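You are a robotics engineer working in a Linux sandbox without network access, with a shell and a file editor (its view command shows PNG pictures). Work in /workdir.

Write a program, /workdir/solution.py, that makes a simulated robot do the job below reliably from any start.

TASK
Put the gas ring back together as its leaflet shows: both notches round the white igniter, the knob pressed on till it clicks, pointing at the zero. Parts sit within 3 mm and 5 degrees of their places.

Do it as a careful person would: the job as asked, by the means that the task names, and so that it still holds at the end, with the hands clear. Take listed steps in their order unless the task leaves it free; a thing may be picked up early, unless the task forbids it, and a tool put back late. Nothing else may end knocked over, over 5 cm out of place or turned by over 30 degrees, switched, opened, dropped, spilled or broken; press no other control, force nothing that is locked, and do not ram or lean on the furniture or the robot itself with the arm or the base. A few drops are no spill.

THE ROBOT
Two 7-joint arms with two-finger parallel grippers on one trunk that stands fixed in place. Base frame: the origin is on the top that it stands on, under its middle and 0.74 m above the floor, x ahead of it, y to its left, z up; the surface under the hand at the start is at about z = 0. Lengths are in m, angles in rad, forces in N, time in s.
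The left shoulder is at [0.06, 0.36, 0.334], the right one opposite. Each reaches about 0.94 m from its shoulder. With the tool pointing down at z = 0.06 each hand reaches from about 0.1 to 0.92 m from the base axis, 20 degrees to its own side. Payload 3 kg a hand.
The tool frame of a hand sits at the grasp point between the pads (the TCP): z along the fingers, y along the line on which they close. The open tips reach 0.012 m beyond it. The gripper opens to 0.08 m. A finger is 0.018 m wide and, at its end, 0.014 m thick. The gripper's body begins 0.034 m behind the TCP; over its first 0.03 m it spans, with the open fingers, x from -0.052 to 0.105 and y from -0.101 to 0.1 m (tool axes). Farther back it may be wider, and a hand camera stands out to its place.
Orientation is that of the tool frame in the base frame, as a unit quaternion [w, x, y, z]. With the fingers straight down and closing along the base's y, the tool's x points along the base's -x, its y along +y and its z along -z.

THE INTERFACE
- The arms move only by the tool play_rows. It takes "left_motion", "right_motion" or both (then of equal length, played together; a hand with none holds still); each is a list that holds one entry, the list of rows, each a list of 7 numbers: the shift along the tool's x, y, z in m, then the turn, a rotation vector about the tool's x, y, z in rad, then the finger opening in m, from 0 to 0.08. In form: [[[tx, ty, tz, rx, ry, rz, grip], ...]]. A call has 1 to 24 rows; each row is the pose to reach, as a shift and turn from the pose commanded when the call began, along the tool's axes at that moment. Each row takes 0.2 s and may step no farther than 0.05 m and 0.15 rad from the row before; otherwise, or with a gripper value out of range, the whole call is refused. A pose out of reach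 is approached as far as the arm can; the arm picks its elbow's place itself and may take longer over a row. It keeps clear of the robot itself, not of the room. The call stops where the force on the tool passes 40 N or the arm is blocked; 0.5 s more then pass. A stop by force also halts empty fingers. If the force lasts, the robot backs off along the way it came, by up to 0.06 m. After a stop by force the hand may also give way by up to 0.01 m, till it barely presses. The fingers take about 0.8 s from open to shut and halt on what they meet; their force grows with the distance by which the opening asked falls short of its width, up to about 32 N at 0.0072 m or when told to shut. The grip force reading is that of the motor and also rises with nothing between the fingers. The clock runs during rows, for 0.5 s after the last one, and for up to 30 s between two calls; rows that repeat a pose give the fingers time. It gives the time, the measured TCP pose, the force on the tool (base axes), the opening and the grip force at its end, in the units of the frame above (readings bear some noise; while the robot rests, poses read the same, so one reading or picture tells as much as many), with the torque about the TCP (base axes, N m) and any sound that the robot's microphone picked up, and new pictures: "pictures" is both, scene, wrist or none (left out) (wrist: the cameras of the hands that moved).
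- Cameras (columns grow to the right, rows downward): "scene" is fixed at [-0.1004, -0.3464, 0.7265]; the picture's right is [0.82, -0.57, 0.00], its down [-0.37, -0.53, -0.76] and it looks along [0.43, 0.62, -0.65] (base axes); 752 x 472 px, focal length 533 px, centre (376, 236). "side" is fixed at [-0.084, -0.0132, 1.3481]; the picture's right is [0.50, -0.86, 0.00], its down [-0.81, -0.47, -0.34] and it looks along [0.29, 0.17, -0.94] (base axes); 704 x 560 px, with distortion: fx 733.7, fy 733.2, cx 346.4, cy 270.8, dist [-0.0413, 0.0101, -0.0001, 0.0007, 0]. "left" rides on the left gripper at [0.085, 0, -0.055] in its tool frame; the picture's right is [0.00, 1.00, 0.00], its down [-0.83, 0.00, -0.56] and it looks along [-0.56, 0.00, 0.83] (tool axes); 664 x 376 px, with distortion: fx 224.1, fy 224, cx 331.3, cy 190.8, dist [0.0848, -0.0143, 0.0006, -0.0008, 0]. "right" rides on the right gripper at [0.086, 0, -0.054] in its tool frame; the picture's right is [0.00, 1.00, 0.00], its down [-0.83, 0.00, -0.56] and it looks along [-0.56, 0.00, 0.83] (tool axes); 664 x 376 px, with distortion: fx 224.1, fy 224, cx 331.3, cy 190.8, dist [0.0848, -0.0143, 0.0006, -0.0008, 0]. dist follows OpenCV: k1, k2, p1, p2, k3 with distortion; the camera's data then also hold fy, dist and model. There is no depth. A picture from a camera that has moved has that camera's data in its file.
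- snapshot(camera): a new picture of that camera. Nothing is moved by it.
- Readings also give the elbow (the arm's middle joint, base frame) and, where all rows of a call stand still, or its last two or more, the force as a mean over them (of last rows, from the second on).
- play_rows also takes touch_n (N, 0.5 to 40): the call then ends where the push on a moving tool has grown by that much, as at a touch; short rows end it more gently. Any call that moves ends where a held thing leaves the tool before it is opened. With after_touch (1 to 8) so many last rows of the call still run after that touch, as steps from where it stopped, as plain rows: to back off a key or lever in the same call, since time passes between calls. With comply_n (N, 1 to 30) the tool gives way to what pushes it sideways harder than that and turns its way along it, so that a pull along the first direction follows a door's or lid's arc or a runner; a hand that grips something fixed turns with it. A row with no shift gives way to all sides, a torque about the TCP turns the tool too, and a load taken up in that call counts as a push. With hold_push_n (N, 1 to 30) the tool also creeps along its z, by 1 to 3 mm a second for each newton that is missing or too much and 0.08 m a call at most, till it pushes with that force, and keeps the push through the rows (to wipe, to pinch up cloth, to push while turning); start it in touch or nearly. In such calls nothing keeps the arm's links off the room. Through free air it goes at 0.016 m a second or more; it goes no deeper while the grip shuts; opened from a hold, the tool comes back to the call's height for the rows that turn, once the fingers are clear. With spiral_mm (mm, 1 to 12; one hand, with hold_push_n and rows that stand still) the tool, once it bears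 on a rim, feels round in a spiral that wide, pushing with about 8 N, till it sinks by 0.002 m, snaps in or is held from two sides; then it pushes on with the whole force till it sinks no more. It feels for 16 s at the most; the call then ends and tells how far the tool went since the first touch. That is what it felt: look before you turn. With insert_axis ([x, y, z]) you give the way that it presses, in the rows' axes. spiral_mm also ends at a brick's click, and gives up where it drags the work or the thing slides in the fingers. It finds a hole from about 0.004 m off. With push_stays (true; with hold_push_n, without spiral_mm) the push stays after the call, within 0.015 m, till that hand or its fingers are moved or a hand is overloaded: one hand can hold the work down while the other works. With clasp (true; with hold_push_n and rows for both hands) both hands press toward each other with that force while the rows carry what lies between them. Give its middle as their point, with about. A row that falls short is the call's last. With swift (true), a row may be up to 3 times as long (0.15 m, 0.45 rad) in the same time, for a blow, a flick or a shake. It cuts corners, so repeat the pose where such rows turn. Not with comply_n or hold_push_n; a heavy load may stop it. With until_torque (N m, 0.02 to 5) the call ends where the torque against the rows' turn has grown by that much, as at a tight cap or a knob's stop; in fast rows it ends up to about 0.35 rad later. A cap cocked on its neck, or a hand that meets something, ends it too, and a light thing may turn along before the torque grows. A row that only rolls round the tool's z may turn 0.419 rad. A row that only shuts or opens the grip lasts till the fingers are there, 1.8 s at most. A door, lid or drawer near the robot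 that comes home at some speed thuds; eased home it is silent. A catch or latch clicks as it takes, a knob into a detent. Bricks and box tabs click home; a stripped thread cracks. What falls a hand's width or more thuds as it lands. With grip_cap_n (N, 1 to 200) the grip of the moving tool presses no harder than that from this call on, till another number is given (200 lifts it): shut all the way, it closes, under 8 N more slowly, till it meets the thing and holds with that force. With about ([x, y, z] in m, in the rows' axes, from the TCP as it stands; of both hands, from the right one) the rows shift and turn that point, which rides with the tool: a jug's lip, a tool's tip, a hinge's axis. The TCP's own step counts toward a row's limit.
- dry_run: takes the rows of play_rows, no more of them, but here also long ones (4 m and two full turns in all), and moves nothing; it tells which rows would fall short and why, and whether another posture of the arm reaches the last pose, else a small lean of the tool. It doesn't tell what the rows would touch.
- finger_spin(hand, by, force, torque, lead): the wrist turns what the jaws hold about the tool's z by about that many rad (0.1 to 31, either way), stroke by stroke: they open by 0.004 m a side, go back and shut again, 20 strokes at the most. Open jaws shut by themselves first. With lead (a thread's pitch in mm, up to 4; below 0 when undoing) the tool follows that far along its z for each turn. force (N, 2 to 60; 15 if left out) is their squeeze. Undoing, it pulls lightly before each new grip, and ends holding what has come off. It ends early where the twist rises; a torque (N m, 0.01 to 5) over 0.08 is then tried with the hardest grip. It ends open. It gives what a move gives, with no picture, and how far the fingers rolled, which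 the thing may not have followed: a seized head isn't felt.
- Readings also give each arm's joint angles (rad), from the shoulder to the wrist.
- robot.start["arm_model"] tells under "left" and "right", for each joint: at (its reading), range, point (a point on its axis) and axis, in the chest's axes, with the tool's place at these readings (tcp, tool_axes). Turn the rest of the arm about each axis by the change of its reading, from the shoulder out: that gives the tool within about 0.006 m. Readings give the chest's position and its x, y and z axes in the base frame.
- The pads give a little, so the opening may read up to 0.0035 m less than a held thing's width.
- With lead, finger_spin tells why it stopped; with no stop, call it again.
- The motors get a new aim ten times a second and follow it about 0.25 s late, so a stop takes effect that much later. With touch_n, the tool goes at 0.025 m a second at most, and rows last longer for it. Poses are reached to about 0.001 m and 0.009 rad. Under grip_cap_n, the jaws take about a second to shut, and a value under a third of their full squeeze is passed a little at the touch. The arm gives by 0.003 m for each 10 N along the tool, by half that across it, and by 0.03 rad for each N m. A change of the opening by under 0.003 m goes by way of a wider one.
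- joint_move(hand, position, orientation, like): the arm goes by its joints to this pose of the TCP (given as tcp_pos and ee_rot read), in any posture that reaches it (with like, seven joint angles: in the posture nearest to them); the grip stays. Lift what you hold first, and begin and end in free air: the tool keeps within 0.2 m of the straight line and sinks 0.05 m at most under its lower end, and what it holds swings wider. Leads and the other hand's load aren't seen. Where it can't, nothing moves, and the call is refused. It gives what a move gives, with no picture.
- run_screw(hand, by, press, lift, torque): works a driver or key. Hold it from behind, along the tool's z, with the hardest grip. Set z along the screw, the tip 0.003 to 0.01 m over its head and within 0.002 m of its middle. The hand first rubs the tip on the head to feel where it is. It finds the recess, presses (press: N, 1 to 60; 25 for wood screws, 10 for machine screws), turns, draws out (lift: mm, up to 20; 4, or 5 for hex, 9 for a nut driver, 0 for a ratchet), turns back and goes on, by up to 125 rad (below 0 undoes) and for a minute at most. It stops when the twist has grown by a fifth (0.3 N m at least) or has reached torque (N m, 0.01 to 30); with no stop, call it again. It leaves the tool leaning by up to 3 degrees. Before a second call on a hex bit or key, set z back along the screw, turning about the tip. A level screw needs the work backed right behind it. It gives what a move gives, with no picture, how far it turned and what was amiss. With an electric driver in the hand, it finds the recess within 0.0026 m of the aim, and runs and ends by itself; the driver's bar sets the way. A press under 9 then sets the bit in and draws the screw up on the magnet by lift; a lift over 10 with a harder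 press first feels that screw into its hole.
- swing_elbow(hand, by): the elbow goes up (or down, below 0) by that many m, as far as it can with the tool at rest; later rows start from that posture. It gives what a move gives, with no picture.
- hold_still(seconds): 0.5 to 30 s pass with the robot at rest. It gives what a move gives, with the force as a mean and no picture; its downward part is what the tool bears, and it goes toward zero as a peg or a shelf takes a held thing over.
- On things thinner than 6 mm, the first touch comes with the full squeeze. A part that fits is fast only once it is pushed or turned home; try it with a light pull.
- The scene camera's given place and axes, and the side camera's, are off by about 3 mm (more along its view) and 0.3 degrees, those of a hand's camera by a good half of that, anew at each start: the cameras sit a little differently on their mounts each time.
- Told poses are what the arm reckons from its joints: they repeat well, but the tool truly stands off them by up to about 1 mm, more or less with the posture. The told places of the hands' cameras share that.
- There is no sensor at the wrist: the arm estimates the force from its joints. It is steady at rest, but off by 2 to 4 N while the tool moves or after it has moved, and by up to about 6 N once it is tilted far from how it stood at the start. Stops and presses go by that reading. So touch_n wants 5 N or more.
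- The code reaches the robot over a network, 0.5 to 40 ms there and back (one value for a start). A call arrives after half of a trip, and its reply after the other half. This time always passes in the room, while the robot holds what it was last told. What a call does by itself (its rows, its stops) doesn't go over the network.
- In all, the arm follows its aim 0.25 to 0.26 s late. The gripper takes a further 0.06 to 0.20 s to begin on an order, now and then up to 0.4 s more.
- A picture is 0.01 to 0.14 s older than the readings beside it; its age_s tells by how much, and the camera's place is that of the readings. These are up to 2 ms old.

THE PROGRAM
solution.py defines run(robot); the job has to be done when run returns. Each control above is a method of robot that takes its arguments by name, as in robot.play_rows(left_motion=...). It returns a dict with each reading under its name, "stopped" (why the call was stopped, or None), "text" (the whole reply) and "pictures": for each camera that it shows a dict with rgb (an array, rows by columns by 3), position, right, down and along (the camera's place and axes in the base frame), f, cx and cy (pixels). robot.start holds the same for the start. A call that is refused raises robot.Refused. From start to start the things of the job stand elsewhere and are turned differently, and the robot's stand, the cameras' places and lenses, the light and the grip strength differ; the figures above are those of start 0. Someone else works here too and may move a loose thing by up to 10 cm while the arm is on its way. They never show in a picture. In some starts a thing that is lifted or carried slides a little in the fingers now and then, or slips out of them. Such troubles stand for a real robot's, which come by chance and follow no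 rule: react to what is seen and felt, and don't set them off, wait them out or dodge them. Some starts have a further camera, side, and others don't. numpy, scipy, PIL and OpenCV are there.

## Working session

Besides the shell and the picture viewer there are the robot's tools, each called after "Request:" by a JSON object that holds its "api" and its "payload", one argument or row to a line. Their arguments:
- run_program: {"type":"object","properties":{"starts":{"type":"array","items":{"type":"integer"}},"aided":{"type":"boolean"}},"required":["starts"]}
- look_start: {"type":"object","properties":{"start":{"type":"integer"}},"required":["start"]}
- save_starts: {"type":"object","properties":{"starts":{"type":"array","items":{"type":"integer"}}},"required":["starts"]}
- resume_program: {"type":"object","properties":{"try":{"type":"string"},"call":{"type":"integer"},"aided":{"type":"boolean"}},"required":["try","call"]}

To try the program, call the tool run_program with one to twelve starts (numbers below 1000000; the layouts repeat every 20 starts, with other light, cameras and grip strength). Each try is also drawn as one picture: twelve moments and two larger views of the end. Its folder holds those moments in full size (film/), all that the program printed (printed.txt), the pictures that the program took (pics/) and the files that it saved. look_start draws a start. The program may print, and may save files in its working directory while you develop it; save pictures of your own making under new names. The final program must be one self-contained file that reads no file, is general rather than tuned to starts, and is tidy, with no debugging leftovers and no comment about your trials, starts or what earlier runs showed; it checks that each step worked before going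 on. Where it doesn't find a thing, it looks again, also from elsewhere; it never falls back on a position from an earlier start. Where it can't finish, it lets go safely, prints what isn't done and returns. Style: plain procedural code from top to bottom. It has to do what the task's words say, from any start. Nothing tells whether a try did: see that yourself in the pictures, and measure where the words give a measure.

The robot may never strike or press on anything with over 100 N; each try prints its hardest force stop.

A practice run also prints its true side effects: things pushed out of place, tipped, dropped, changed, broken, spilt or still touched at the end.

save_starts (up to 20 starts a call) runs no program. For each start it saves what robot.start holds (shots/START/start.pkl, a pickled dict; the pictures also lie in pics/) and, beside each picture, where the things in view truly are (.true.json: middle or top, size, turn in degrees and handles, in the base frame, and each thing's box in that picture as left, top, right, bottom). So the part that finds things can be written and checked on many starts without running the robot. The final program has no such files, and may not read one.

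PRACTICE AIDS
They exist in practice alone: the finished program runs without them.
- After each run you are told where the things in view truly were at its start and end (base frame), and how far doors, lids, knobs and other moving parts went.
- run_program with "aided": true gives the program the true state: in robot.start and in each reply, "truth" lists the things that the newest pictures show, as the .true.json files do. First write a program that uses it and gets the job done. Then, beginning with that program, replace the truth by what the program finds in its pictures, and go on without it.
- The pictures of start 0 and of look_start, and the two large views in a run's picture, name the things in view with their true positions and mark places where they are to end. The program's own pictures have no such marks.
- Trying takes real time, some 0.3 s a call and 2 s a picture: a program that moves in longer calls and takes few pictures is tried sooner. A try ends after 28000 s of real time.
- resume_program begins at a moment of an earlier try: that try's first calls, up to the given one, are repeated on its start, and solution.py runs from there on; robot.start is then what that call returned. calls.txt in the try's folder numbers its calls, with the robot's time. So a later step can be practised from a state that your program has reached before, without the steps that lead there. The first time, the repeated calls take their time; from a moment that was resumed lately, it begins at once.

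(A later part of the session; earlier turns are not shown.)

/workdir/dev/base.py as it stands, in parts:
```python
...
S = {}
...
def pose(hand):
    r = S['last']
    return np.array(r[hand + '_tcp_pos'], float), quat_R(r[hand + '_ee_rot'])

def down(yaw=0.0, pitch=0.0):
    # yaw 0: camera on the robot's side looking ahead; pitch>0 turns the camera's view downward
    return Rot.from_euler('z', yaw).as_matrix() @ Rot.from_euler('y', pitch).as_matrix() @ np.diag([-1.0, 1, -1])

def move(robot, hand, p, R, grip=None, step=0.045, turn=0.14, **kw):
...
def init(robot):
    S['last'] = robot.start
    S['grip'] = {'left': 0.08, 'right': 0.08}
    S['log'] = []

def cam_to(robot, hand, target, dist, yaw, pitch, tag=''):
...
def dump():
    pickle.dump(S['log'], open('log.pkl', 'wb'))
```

View /workdir/v/a.png

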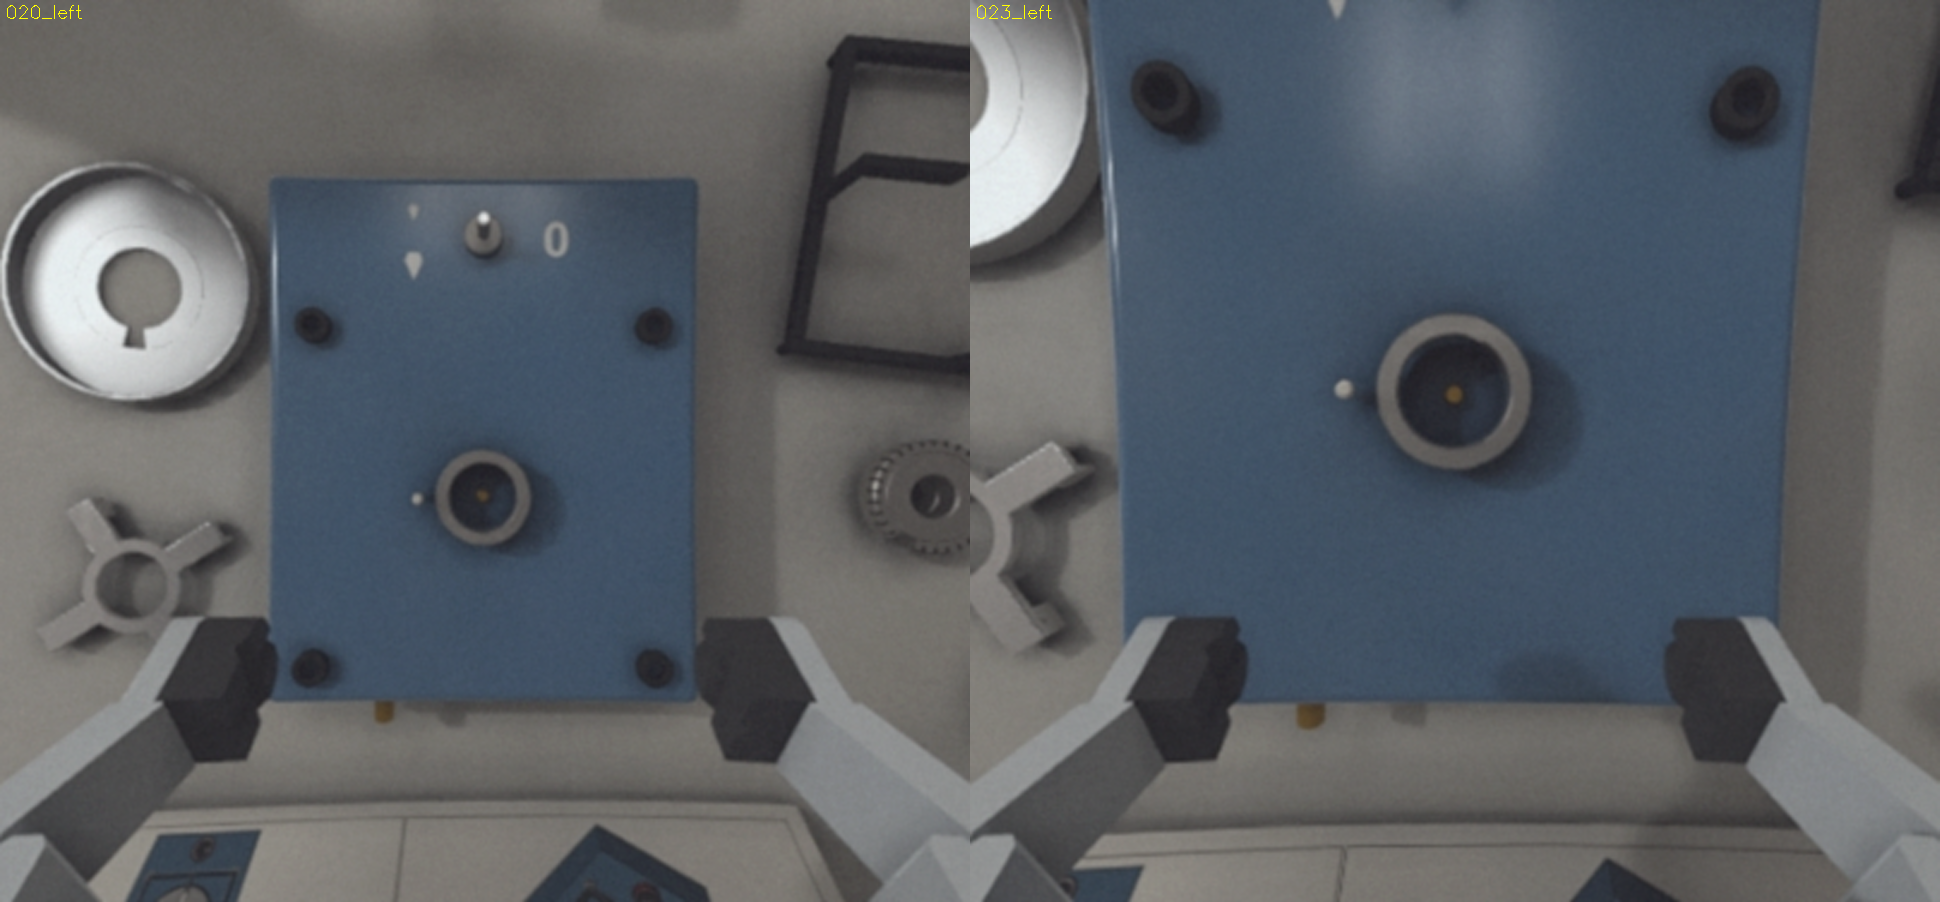

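View /workdir/v/b.png

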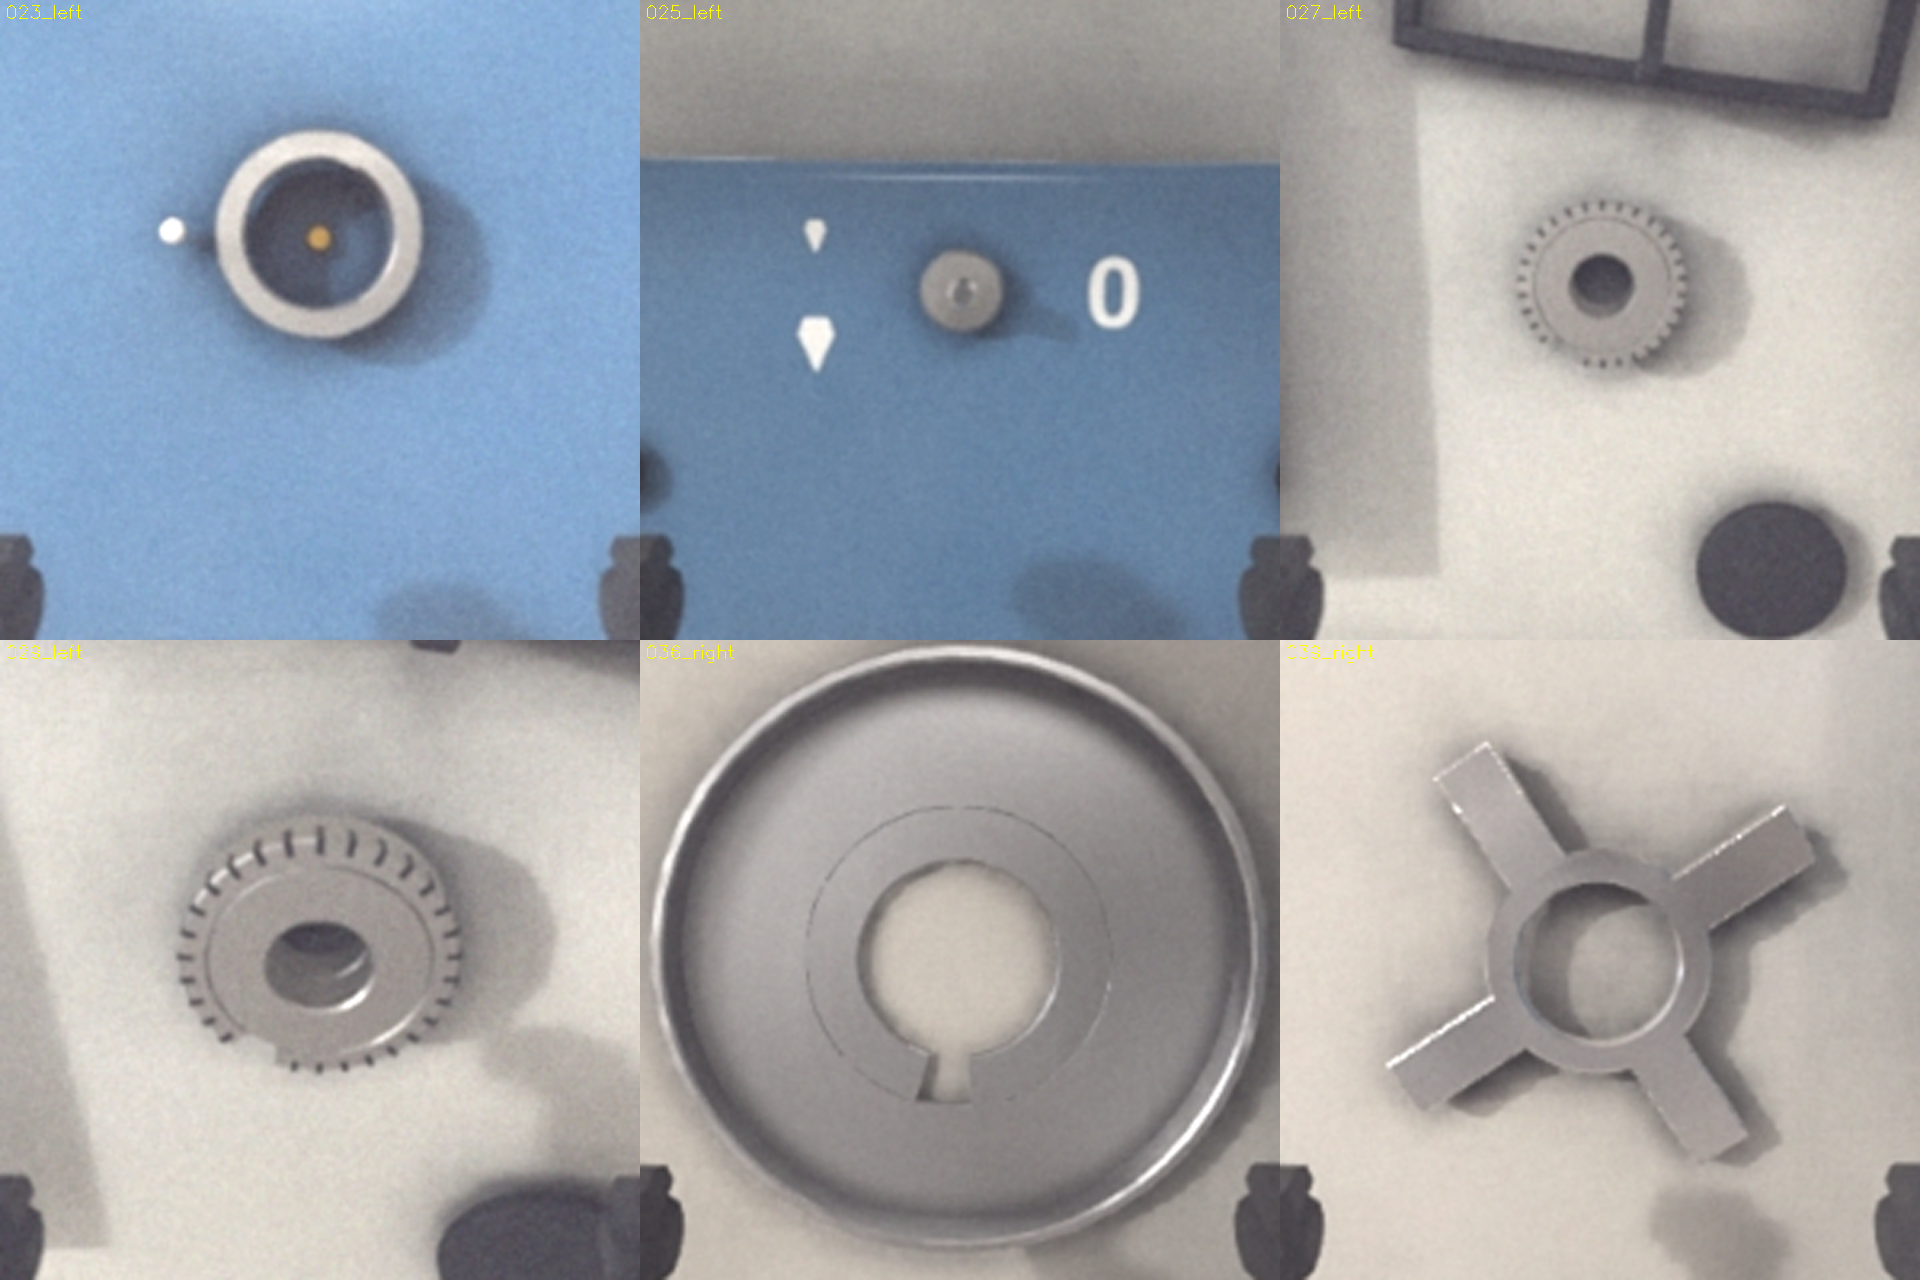

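```bash
cd /workdir; cat > dev/e2.py <<'E'
d = np.radians
def snap(robot, hand, tag):
    r = robot.snapshot(camera=hand)
    S['log'].append((tag, hand, {k: v for k, v in S['last'].items() if k != 'pictures'}, r))
    return r
def grip(robot, hand, g, **kw):
    S['grip'][hand] = g
    r = robot.play_rows(**{hand + '_motion': [[[0, 0, 0, 0, 0, 0, g]] * 2]}, **kw)
    S['last'] = r
    print('grip', g, r[hand + '_width'], r[hand + '_gripper_force'], r[hand + '_ft_force'], r['stopped'], r['clock'])
def truth(robot, name):
    return [t for t in robot.start['truth'] if t['name'] == name][0]
def show(robot, hand, name, yaw, z, w, off=(0, 0)):
    other = 'left' if hand == 'right' else 'right'
    sg = 1 if hand == 'right' else -1
    c = np.array(truth(robot, name)['centre'])
    p = np.array([c[0] + off[0], c[1] + off[1], z])
    move(robot, hand, [p[0], p[1], 0.2], down(yaw), w)
    move(robot, hand, p + [0, 0, 0.05], down(yaw))
    snap(robot, hand, name + ' above')
    move(robot, hand, p, down(yaw), step=0.015)
    grip(robot, hand, 0)
    snap(robot, hand, name + ' gripped')
    move(robot, hand, [p[0], p[1], 0.2], down(yaw))
    q = np.array([0.36, -0.04 * sg, 0.26])
    move(robot, hand, q, down(sg * d(90)))
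    print(robot.hold_still(seconds=1)[hand + '_ft_force'])
    cam_to(robot, other, q, 0.155, -sg * d(90), d(-56), name + ' side')
    move(robot, hand, q, down(sg * d(90), d(-30)))
    snap(robot, other, name + ' under30')
    move(robot, hand, q + [0, sg * 0.03, -0.01], down(sg * d(90), d(-80)))
    snap(robot, other, name + ' under80')
    cam_to(robot, other, q, 0.3, -sg * d(90), d(-56), name + ' far')
    move(robot, hand, [p[0], p[1], 0.25], down(yaw))
    move(robot, hand, p + [0, 0, 0.02], down(yaw))
    move(robot, hand, p, down(yaw), step=0.01)
    grip(robot, hand, w)
    move(robot, hand, [p[0], p[1], 0.2], down(yaw))
def run(robot):
    init(robot)
    try:
        for h, y in (('left', 0.25), ('right', -0.25)):
            p, R = pose(h)
            move(robot, h, [p[0], p[1], 0.36], down())
            move(robot, h, [0.38, y, 0.36], down())
        cam_to(robot, 'left', [0.36, 0, 0.26], 0.3, -d(90), d(-56), 'pre')
        show(robot, 'right', 'gas knob', d(-90), 0.016, 0.06)
        show(robot, 'right', 'knob collar', d(-90), 0.013, 0.06)
        show(robot, 'right', 'coffee pot star', d(123 - 45), 0.014, 0.07)
        move(robot, 'right', [0.38, -0.25, 0.3], down())
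        move(robot, 'left', [0.38, 0.25, 0.3], down())
        cam_to(robot, 'right', [0.36, 0, 0.26], 0.3, d(90), d(-56), 'pre')
        show(robot, 'left', 'burner crown', d(-90), 0.018, 0.08)
        show(robot, 'left', 'burner cap', d(0), 0.014, 0.08)
        move(robot, 'right', [0.38, -0.3, 0.3], down())
        move(robot, 'left', [0.38, 0.25, 0.3], down())
        B = [0.388, 0.01, 0.065]
        cam_to(robot, 'left', B, 0.25, 0, d(0), 'stove')
        cam_to(robot, 'left', B, 0.14, 0, d(0), 'stove')
        cam_to(robot, 'left', B, 0.14, 0, d(-30), 'stove')
        cam_to(robot, 'left', B, 0.25, 0, d(-40), 'stove')
        cam_to(robot, 'left', [0.26, 0.01, 0.07], 0.07, 0, d(-40), 'spindle')
        cam_to(robot, 'left', [0.26, 0.01, 0.07], 0.09, 0, d(0), 'spindle')
        cam_to(robot, 'left', [0.26, 0.01, 0.07], 0.12, 0, d(30), 'spindle')
        cam_to(robot, 'left', [0.26, 0.01, 0.07], 0.12, -d(90), d(0), 'spindle')
        cam_to(robot, 'left', [0.26, 0.01, 0.08], 0.07, -d(90), d(-25), 'spindle')
        cam_to(robot, 'left', B, 0.2, -d(90), d(0), 'stove')
        cam_to(robot, 'left', B, 0.16, -d(90), d(-35), 'stove')
        move(robot, 'left', [0.3, 0.15, 0.25], down(-d(90)))
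        C = [0.093, 0.182, 0.03]
        cam_to(robot, 'left', C, 0.27, -d(180), d(0), 'support')
        cam_to(robot, 'left', C, 0.25, -d(180), d(-10), 'support')
    finally:
        dump()
E
cat dev/base.py dev/e2.py > solution.py
```

```text
(no output)
```

Request:
{"api": "run_program", "payload": {
  "starts": [14],
  "aided": true
}}

```text
start 14: the program ran to its end; ended at 169 s after 149 calls; force stops 0; side effects: none; picture: runs/004_start14/film.png
truly, at the start (base frame, m): drip pan middle [0.206, -0.244, 0.007], turned 27.0 degrees; burner crown middle [0.444, 0.193, 0.011], turned 86.0 degrees; burner cap middle [0.53, 0.364, 0.007], turned 162.0 degrees; pan support middle [0.093, 0.182, 0.025], turned 178.0 degrees; coffee pot star middle [0.399, -0.18, 0.006], turned 123.0 degrees; knob collar middle [0.389, -0.311, 0.004], turned 42.0 degrees; gas knob middle [0.469, -0.313, 0.011], turned -115.0 degrees; saucer rack leaflet middle [0.63, -0.65, 0.133], turned -90.0 degrees; tall peg middle [0.414, -0.437, 0.062], turned 90.0 degrees; short peg middle [0.414, -0.393, 0.041], turned 90.0 degrees; gas ring leaflet middle [0.624, 0.001, 0.133], turned -89.0 degrees; tall peg middle [0.37, -0.393, 0.062], turned 90.0 degrees; short peg middle [0.37, -0.437, 0.041], turned 90.0 degrees; short peg middle [0.326, -0.393, 0.041], turned 90.0 degrees; short peg middle [0.326, -0.437, 0.041], turned 90.0 degrees; peg rail middle [0.463, -0.65, 0.009], turned 90.0 degrees
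truly, at the end (base frame, m): drip pan middle [0.206, -0.244, 0.007], turned 27.0 degrees; burner crown middle [0.443, 0.194, 0.011], turned 86.0 degrees; burner cap middle [0.53, 0.363, 0.007], turned 162.0 degrees; pan support middle [0.093, 0.182, 0.025], turned 178.0 degrees; coffee pot star middle [0.399, -0.18, 0.006], turned 123.0 degrees; knob collar middle [0.388, -0.31, 0.004], turned 45.0 degrees; gas knob middle [0.469, -0.313, 0.011], turned -115.0 degrees; tall peg middle [0.37, -0.393, 0.062], turned 90.0 degrees; short peg middle [0.414, -0.393, 0.041], turned 90.0 degrees; short peg middle [0.326, -0.393, 0.041], turned 90.0 degrees; tall peg middle [0.282, -0.393, 0.062], turned 90.0 degrees; tall peg middle [0.414, -0.437, 0.062], turned 90.0 degrees; short peg middle [0.37, -0.437, 0.041], turned 90.0 degrees; short peg middle [0.326, -0.437, 0.041], turned 90.0 degrees; tall peg middle [0.282, -0.437, 0.062], turned 90.0 degrees; peg holder middle [0.326, -0.415, 0.011], turned -90.0 degrees
pre want [0.36   0.2072 0.2997] got [0.36   0.2068 0.2999] ['stopped', 'text', 'taken', 'truth', 'pictures']
grip 0 0.0353 28.1 [-0.9, -1.2, 0.1] None 16.1
[-1.4, 0.0, 0.0]
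gas knob side want [0.36   0.0221 0.2997] got [0.3603 0.022  0.3001] 
gas knob far want [0.36   0.1672 0.2997] got [0.3604 0.1676 0.3005] 
grip 0.06 0.0602 0.0 [-0.3, 0.3, 0.7] None 31.4
grip 0 0.0382 27.6 [-1.8, 0.9, 0.1] None 37.7
[0.1, 0.8, -0.5]
knob collar side want [0.36   0.0221 0.2997] got [0.3592 0.0218 0.3002] 
knob collar far want [0.36   0.1672 0.2997] got [0.3603 0.1668 0.2996] 
grip 0.06 0.0602 0.0 [-2.8, 0.5, -0.5] None 63.7
grip 0 0.0 21.3 [-2.1, 1.3, 0.7] None 69.6
[-2.9, 1.0, -0.1]
coffee pot star side want [0.36   0.0221 0.2997] got [0.3594 0.0219 0.3001] 
coffee pot star far want [0.36   0.1672 0.2997] got [0.3601 0.168  0.2997] 
grip 0.07 0.0698 0.1 [-2.4, 0.5, 0.0] None 80.3
pre want [ 0.36   -0.2072  0.2997] got [ 0.3877 -0.2909  0.2019] 
grip 0 0.0571 28.4 [-1.1, -0.3, -0.1] None 93.6
[-0.4, -0.1, -1.3]
burner crown side want [ 0.36   -0.0221  0.2997] got [ 0.3871 -0.2879  0.2028] 
burner crown far want [ 0.36   -0.1672  0.2997] got [ 0.3866 -0.2865  0.203 ] 
grip 0.08 0.0799 0.1 [0.0, -0.3, -0.2] None 111.0
grip 0 0.0566 28.1 [0.0, 0.6, 0.2] None 119.5
[-0.2, -0.2, -1.3]
burner cap side want [ 0.36   -0.0221  0.2997] got [ 0.3867 -0.2833  0.2037] 
burner cap far want [ 0.36   -0.1672  0.2997] got [ 0.3862 -0.2826  0.2046] 
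grip 0.08 0.0794 0.1 [-1.3, -0.4, -0.2] None 139.4
stove want [0.333  0.01   0.2175] got [0.3335 0.01   0.2177] 
stove want [0.3946 0.01   0.1262] got [0.3954 0.0092 0.1271] 
stove want [0.3631 0.01   0.1213] got [0.3626 0.0096 0.1214] 
stove want [0.2478 0.01   0.1465] got [0.2663 0.0108 0.1425] 
spindle want [0.2931 0.01   0.1018] got [0.2933 0.0093 0.1016] 
spindle want [0.2946 0.01   0.0897] got [0.2944 0.0103 0.0897] 
spindle want [0.2977 0.01   0.0997] got [0.2973 0.0101 0.1   ] 
spindle want [ 0.26   -0.0078  0.1146] got [ 0.2598 -0.0077  0.114 ] 
spindle want [ 0.26   -0.0302  0.1022] got [ 0.2604 -0.03    0.102 ] 
stove want [0.388 0.037 0.176] got [0.3885 0.038  0.1774] 
stove want [0.388  0.0584 0.1261] got [0.3876 0.0569 0.1251] 
support want [0.1592 0.182  0.1991] got [0.2024 0.1704 0.2154] 
support want [0.1736 0.182  0.1706] got [0.1987 0.1708 0.2109]
```

```bash
cd /workdir; cat > dev/lg.py <<'E'
import pickle,cv2,numpy as np,glob,sys
def load(run):
    return pickle.load(open(glob.glob(f'/workdir/runs/{run:03d}_*/log.pkl')[0],'rb'))
def pic(e): return e[3]['pictures'][e[1]]
def norm(im): return np.clip(im.astype(float)*235/max(60,np.percentile(im,99.7)),0,255).astype(np.uint8)
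def tile(ims,cols,out):
    H=max(i.shape[0] for i in ims);W=max(i.shape[1] for i in ims)
    ims=[cv2.copyMakeBorder(i,0,H-i.shape[0],0,W-i.shape[1],cv2.BORDER_CONSTANT) for i in ims]
    while len(ims)%cols: ims.append(ims[0]*0)
    cv2.imwrite('/workdir/v/'+out+'.png',np.vstack([np.hstack(ims[i:i+cols]) for i in range(0,len(ims),cols)])[:,:,::-1])
def crop(rgb,c,sc,txt=''):
    im=norm(rgb[c[1]:c[3],c[0]:c[2]])
    im=cv2.resize(im,None,fx=sc,fy=sc,interpolation=cv2.INTER_CUBIC)
    cv2.putText(im,txt,(5,18),0,0.6,(255,255,0),1)
    return im
E
cd dev; python3 - <<'E'
from lg import *
L=load(4)
print([(i,e[0]) for i,e in enumerate(L)])
tile([crop(pic(L[i])['rgb'],(272,130,392,250),4,L[i][0]) for i in (1,3,4,5,7,9,10,11)]+[crop(pic(L[i])['rgb'],(212,136,452,376),2,L[i][0]) for i in (2,8,13,14)],4,'a')
E
grep -n "short\|reach" ../runs/004_start14/printed.txt | head; python3 - <<'E'
import sys; sys.path.insert(0,'/workdir/dev')
from lg import *
L=load(4)
print(L[19][2]['text'])
E
```

```text
[(0, 'pre'), (1, 'gas knob above'), (2, 'gas knob gripped'), (3, 'gas knob side'), (4, 'gas knob under30'), (5, 'gas knob under80'), (6, 'gas knob far'), (7, 'knob collar above'), (8, 'knob collar gripped'), (9, 'knob collar side'), (10, 'knob collar under30'), (11, 'knob collar under80'), (12, 'knob collar far'), (13, 'coffee pot star above'), (14, 'coffee pot star gripped'), (15, 'coffee pot star side'), (16, 'coffee pot star under30'), (17, 'coffee pot star under80'), (18, 'coffee pot star far'), (19, 'pre'), (20, 'burner crown above'), (21, 'burner crown gripped'), (22, 'burner crown side'), (23, 'burner crown under30'), (24, 'burner crown under80'), (25, 'burner crown far'), (26, 'burner cap above'), (27, 'burner cap gripped'), (28, 'burner cap side'), (29, 'burner cap under30'),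 (30, 'burner cap under80'), (31, 'burner cap far'), (32, 'stove'), (33, 'stove'), (34, 'stove'), (35, 'stove'), (36, 'spindle'), (37, 'spindle'), (38, 'spindle'), (39, 'spindle'), (40, 'spindle'), (41, 'stove'), (42, 'stove'), (43, 'support'), (44, 'support')]
clock: 86.3
left_tcp_pos: [0.3794, 0.2498, 0.3]
left_ee_rot: [0.0, -0.002, 1.0, 0.001]
left_ft_force: [-0.7, 0.4, -0.2]
left_moment: [0.09, -0.21, 0.12]
left_width: 0.0799
left_gripper_force: 0.0
left_joint angles: [0.213, -0.635, 0.117, 2.752, 0.08, 1.023, 0.271]
left_elbow: [-0.0609, 0.3761, 0.6369]
right_tcp_pos: [0.3877, -0.2909, 0.2019]
right_ee_rot: [0.013, 0.67, 0.743, -0.004]
right_ft_force: [-1.5, 0.6, 0.1]
right_moment: [-0.03, -0.22, -0.01]
right_width: 0.0698
right_gripper_force: 0.0
right_joint angles: [1.546, -1.716, -1.318, 2.766, -1.408, 1.813, -3.648]
right_elbow: [0.132, -0.678, 0.309]
right hand out of reach, approached as far as the arm can: row 1 (row 1: joint 2, 7 at its end (1 is at the shoulder); short by 0.005 m and 0.14 rad)
right joints allow a turn about the tool's z of: [6.283, 0.0]
chest position: [0.0001, 0.0, 0.3342]
chest axes: [[1.0, 0.0, 0.0], [0.0, 1.0, 0.0], [0.0, 0.0, 1.0]]
```

View /workdir/v/a.png

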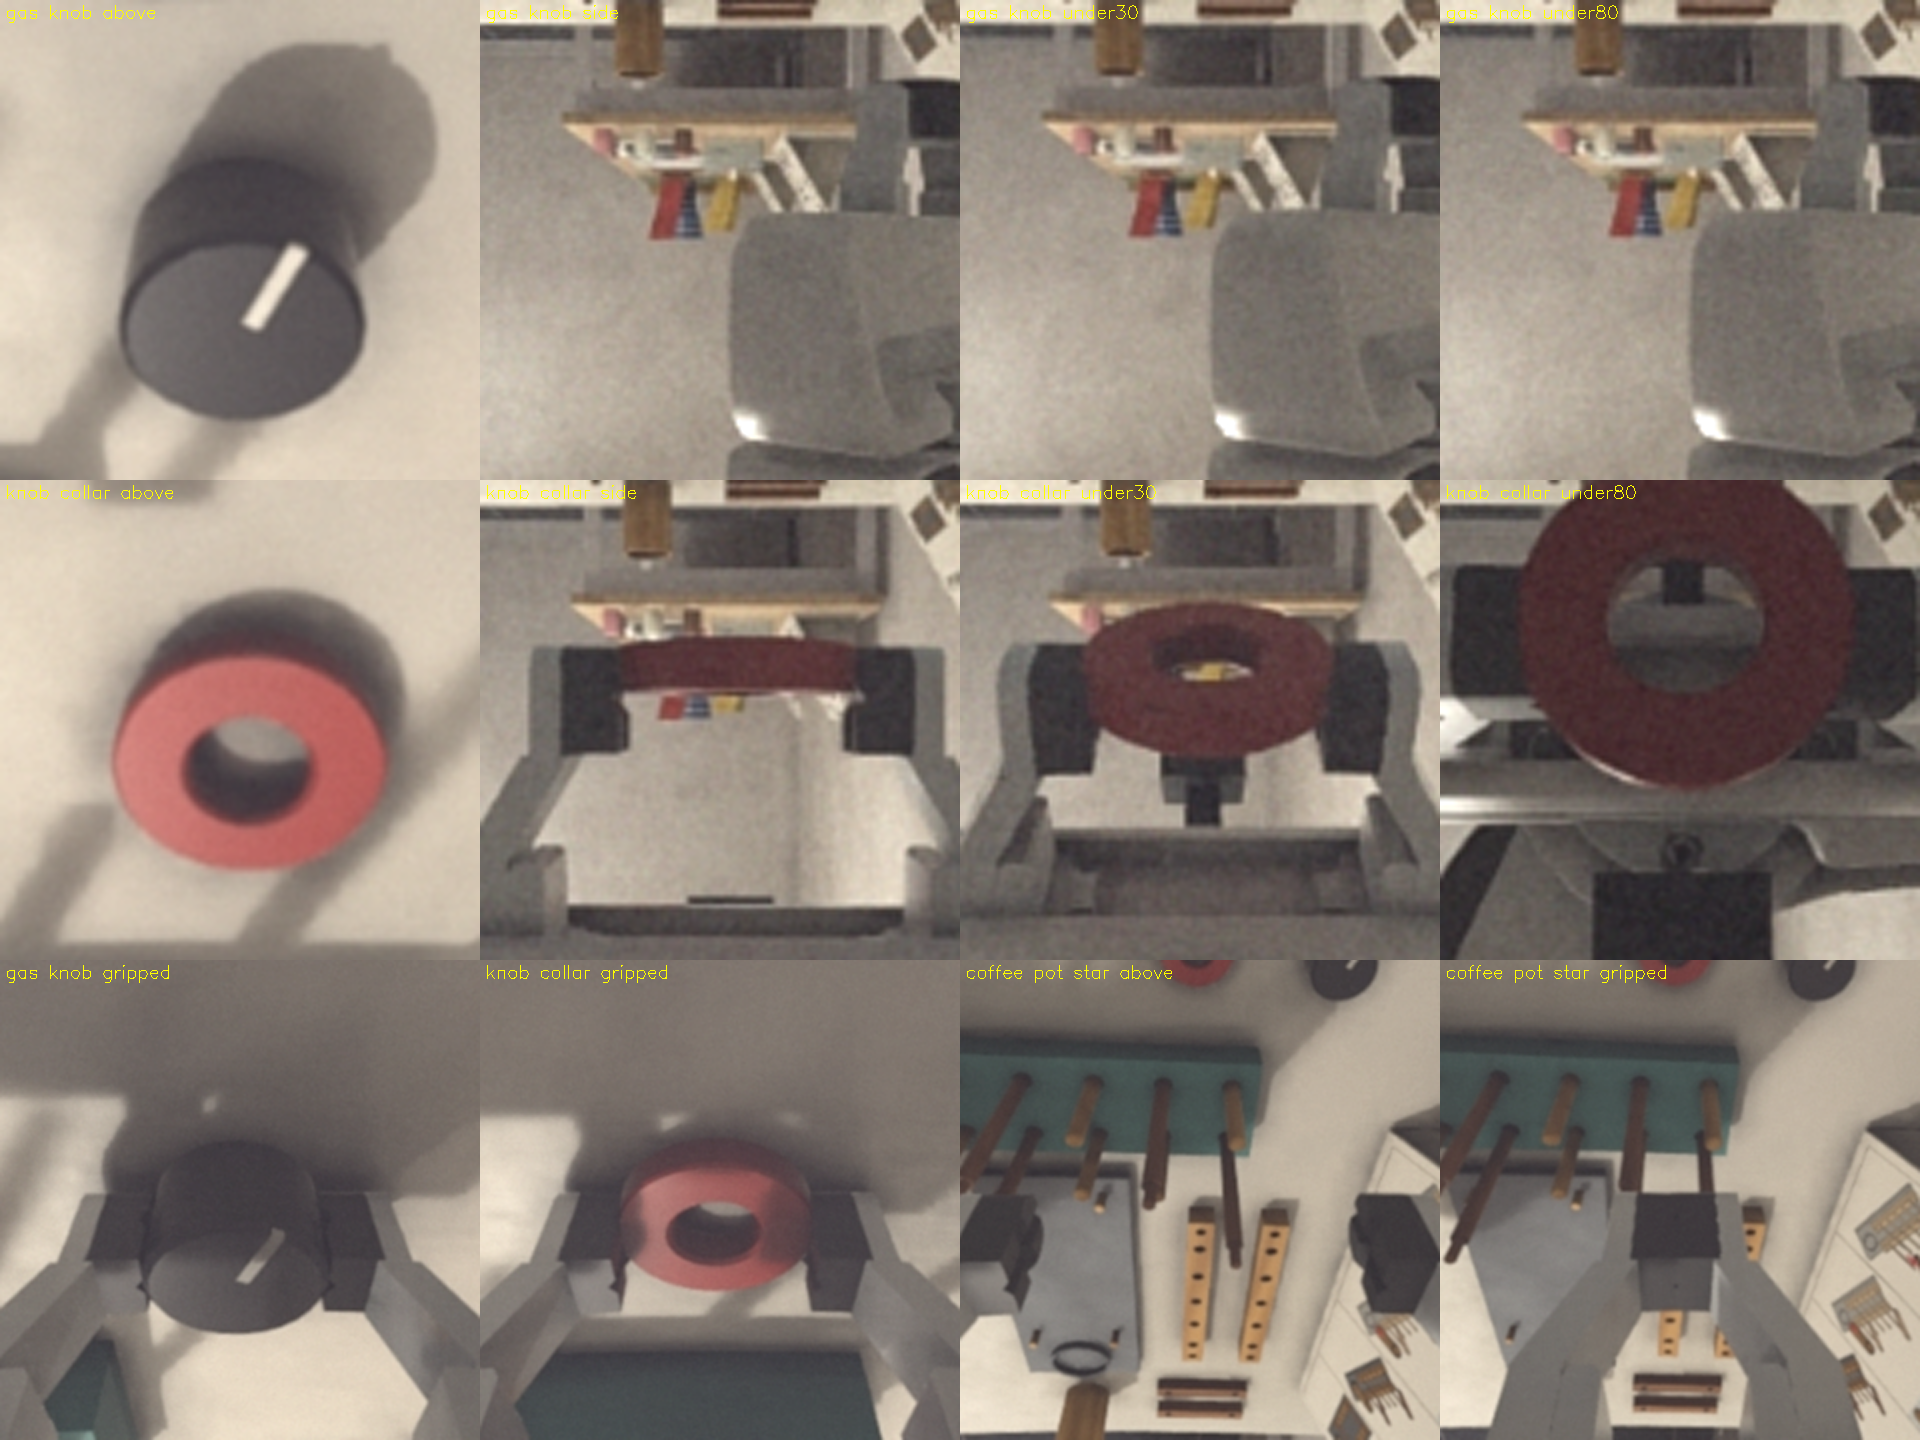

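```bash
cd /workdir/dev; python3 - <<'E'
from lg import *
L=load(4)
tile([crop(pic(L[i])['rgb'],(252,110,412,270),3,str(i)+L[i][0]) for i in (33,34,36,37,38,39,40,42)]+[crop(pic(L[i])['rgb'],(212,70,452,310),2,L[i][0]) for i in (35,41,43,44)],4,'a')
E
```

```text
(no output)
```

View /workdir/v/a.png

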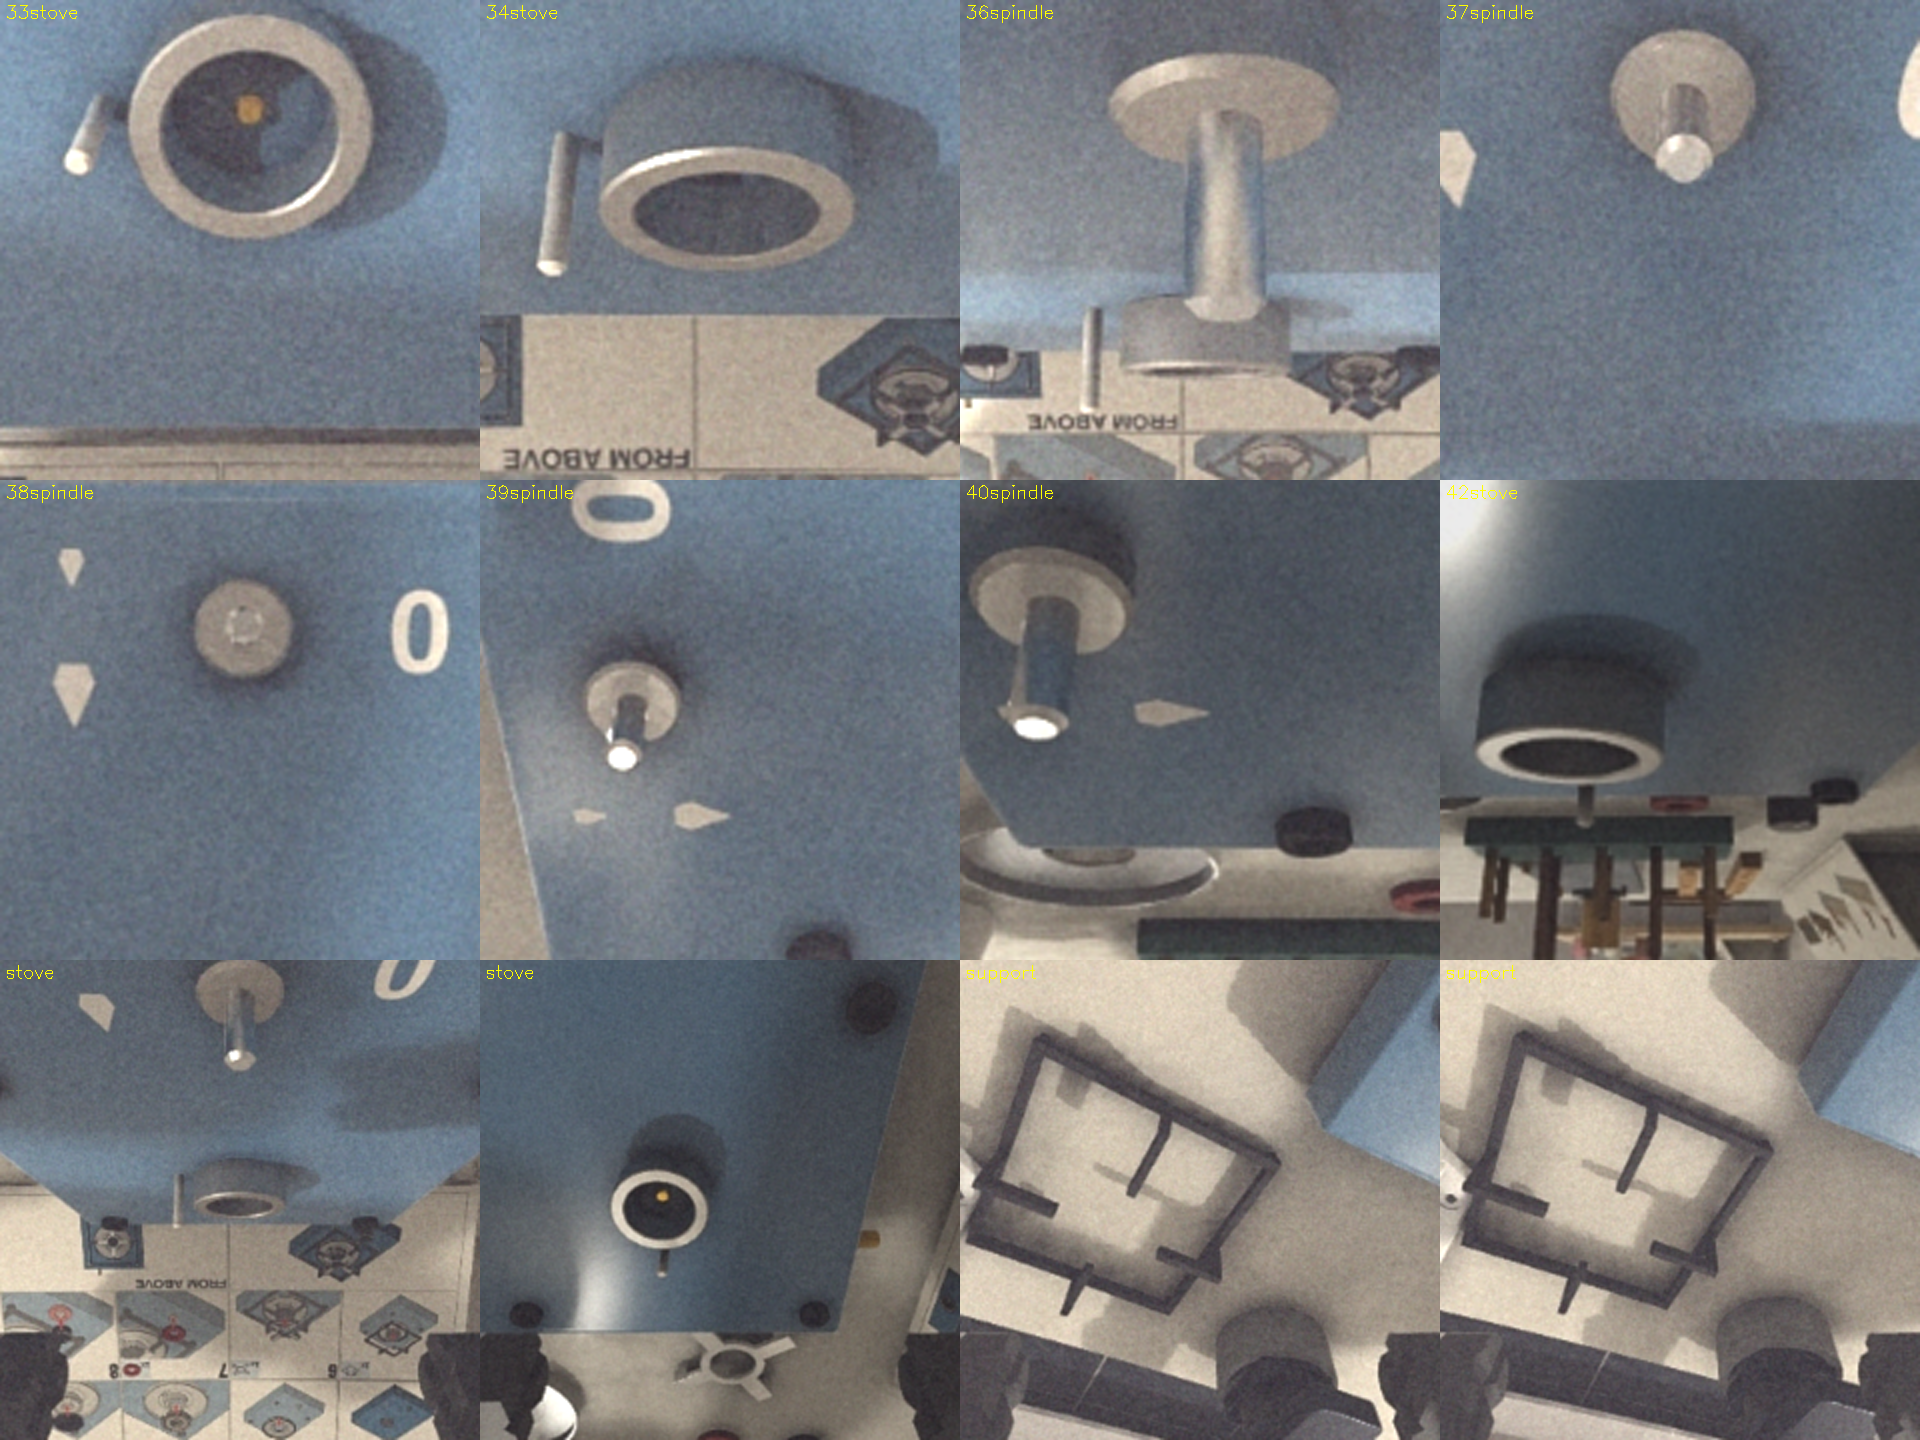

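```bash
cd /workdir; cat > dev/base.py <<'E'
import numpy as np, cv2, pickle
from scipy.spatial.transform import Rotation as Rot
d = np.radians
S = {}

def quat_R(q):
    return Rot.from_quat([q[1], q[2], q[3], q[0]]).as_matrix()

def pose(hand):
    r = S['last']
    return np.array(r[hand + '_tcp_pos'], float), quat_R(r[hand + '_ee_rot'])

def down(yaw=0.0, pitch=0.0):
    return Rot.from_euler('z', yaw).as_matrix() @ Rot.from_euler('y', pitch).as_matrix() @ np.diag([-1.0, 1, -1])

def move(robot, hand, p, yaw, pitch=0.0, grip=None, step=0.045, turn=0.13, **kw):
    if grip is not None:
        S['grip'][hand] = grip
    g = S['grip'][hand]
    a = S['cmd'][hand]
    b = np.r_[p, yaw, pitch]
    n = max(1, int(np.ceil(max(np.linalg.norm((b - a)[:3]) / step, np.linalg.norm((b - a)[3:]) / turn))))
    way = [a + (b - a) * (i + 1) / n for i in range(n)]
    for k in range(0, n, 22):
        c = S['cmd'][hand]
        R0 = down(*c[3:])
        rows = [list(map(float, np.r_[R0.T @ (w[:3] - c[:3]), Rot.from_matrix(R0.T @ down(*w[3:])).as_rotvec(), g])) for w in way[k:k + 22]]
        r = robot.play_rows(**{hand + '_motion': [rows]}, **kw)
        S['last'] = r
        S['cmd'][hand] = way[k:k + 22][-1]
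        extra = [l for l in r['text'].split('\n') if not l.startswith(('clock', 'left_', 'right_', 'chest')) and 'joints allow' not in l]
        if r['stopped'] or extra:
            print('STOP', r['stopped'], extra)
        if r['stopped'] or 'out of reach' in r['text']:
            pm, Rm = pose(hand)
            e = Rot.from_matrix(Rm @ np.diag([-1.0, 1, -1])).as_euler('ZYX')
            y = e[0] + 2 * np.pi * np.round((S['cmd'][hand][3] - e[0]) / 2 / np.pi)
            S['cmd'][hand] = np.r_[pm, y, e[1]]
            break
    return r

def init(robot):
    S['last'] = robot.start
    S['grip'] = {'left': 0.08, 'right': 0.08}
    S['log'] = []
    S['cmd'] = {h: np.r_[pose(h)[0], 0, 0] for h in ('left', 'right')}

def snap(robot, hand, tag):
    r = robot.snapshot(camera=hand)
    S['log'].append((tag, hand, {k: v for k, v in S['last'].items() if k != 'pictures'}, r))
    return r

def cam_to(robot, hand, target, dist, yaw, pitch, tag=''):
    R = down(yaw, pitch)
    along = R @ np.array([-0.56, 0, 0.83])
    c = np.array(target) - along * dist
    p = c - R @ np.array([0.085, 0, -0.055])
    move(robot, hand, p, yaw, pitch)
    e1 = (pose(hand)[0] - p) * 1000
    if tag:
        S['last'] = robot.hold_still(seconds=0.5)
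        print(tag, 'err', e1.round(1), ((pose(hand)[0] - p) * 1000).round(1), np.degrees(Rot.from_matrix(pose(hand)[1] @ R.T).as_rotvec()).round(2))
        snap(robot, hand, tag)

def grip(robot, hand, g, **kw):
    S['grip'][hand] = g
    r = robot.play_rows(**{hand + '_motion': [[[0, 0, 0, 0, 0, 0, g]] * 2]}, **kw)
    S['last'] = r
    print('grip', g, r[hand + '_width'], r[hand + '_gripper_force'], r[hand + '_ft_force'], r['stopped'], r['clock'])

def truth(robot, name):
    return [t for t in robot.start['truth'] if t['name'] == name][0]

def dump():
    pickle.dump(S['log'], open('log.pkl', 'wb'))
E
cat > dev/e3.py <<'E'
def show(robot, hand, name, yaw, z, w, off=(0, 0), dist=0.15, turns=(0,)):
    other = 'left' if hand == 'right' else 'right'
    sg = 1 if hand == 'right' else -1
    c = np.array(truth(robot, name)['centre'])
    p = np.array([c[0] + off[0], c[1] + off[1], z])
    move(robot, hand, [p[0], p[1], 0.2], yaw, 0, w)
    move(robot, hand, p + [0, 0, 0.07], yaw)
    S['last'] = robot.hold_still(seconds=0.5)
    snap(robot, hand, name + ' above')
    move(robot, hand, p, yaw, step=0.015)
    grip(robot, hand, 0)
    snap(robot, hand, name + ' gripped')
    move(robot, hand, [p[0], p[1], 0.2], yaw)
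    S['last'] = robot.hold_still(seconds=1)
    r = snap(robot, hand, name + ' lifted')
    print(S['last'][hand + '_ft_force'], S['last'][hand + '_moment'], [t for t in r['truth'] if t['name'] == name])
    q = np.array([0.36, -0.04 * sg, 0.26])
    move(robot, hand, q, sg * d(90))
    cam_to(robot, other, q, dist, -sg * d(90), d(-56), name + ' side')
    for t in turns[1:]:
        move(robot, hand, q, sg * d(90) + d(t))
        S['last'] = robot.hold_still(seconds=0.5)
        snap(robot, other, name + ' side%d' % t)
    if len(turns) > 1: move(robot, hand, q, sg * d(90))
    if name not in ('pan support', 'drip pan'):
        move(robot, hand, q, sg * d(90), d(-30))
        S['last'] = robot.hold_still(seconds=0.5)
        snap(robot, other, name + ' under30')
        move(robot, hand, q + [0, sg * 0.06, -0.015], sg * d(90), d(-80))
        S['last'] = robot.hold_still(seconds=0.5)
        snap(robot, other, name + ' under80')
        move(robot, hand, q, sg * d(90), d(-60))
    cam_to(robot, other, q, 0.3, -sg * d(90), d(-56))
    move(robot, hand, [p[0], p[1], 0.25], yaw)
    move(robot, hand, p + [0, 0, 0.02], yaw)
    move(robot, hand, p, yaw, step=0.01)
    grip(robot, hand, w)
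    move(robot, hand, [p[0], p[1], 0.2], yaw)
def run(robot):
    init(robot)
    try:
        for h, y in (('left', 0.25), ('right', -0.25)):
            p, R = pose(h)
            move(robot, h, [p[0], p[1], 0.36], 0)
            move(robot, h, [0.38, y, 0.36], 0)
        r = robot.dry_run(left_motion=[[[0.1, 0.11, 0.2, 0, 0, 0, 0.08], [0.2, 0.11, 0.3, 0, 0, 0, 0.08]]])
        print(r)
        r = robot.dry_run(left_motion=[[[0.0, 0.0, 0.2, 0, 0, 3.5, 0.08]]])
        print(r)
        cam_to(robot, 'left', [0.36, 0, 0.26], 0.3, -d(90), d(-56))
        show(robot, 'right', 'gas knob', d(-90), 0.016, 0.06)
        show(robot, 'right', 'coffee pot star', d(123 - 45), 0.014, 0.07, turns=(0, -45))
        show(robot, 'right', 'drip pan', d(90), 0.016, 0.03, off=(0.061, 0), dist=0.19)
        move(robot, 'right', [0.38, -0.25, 0.3], 0)
        move(robot, 'left', [0.38, 0.25, 0.3], 0)
        cam_to(robot, 'right', [0.36, 0, 0.26], 0.3, d(90), d(-56))
        show(robot, 'left', 'burner crown', d(-90), 0.02, 0.08)
        show(robot, 'left', 'burner cap', d(0), 0.018, 0.08)
        a = d(-2)
        show(robot, 'left', 'pan support', d(-92), 0.016, 0.03, off=(0.078 * np.cos(a) - 0.022 * np.sin(a), 0.078 * np.sin(a) + 0.022 * np.cos(a)), dist=0.24, turns=(0, 30))
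    finally:
        dump()
E
cat dev/base.py dev/e3.py > solution.py
```

```text
(no output)
```

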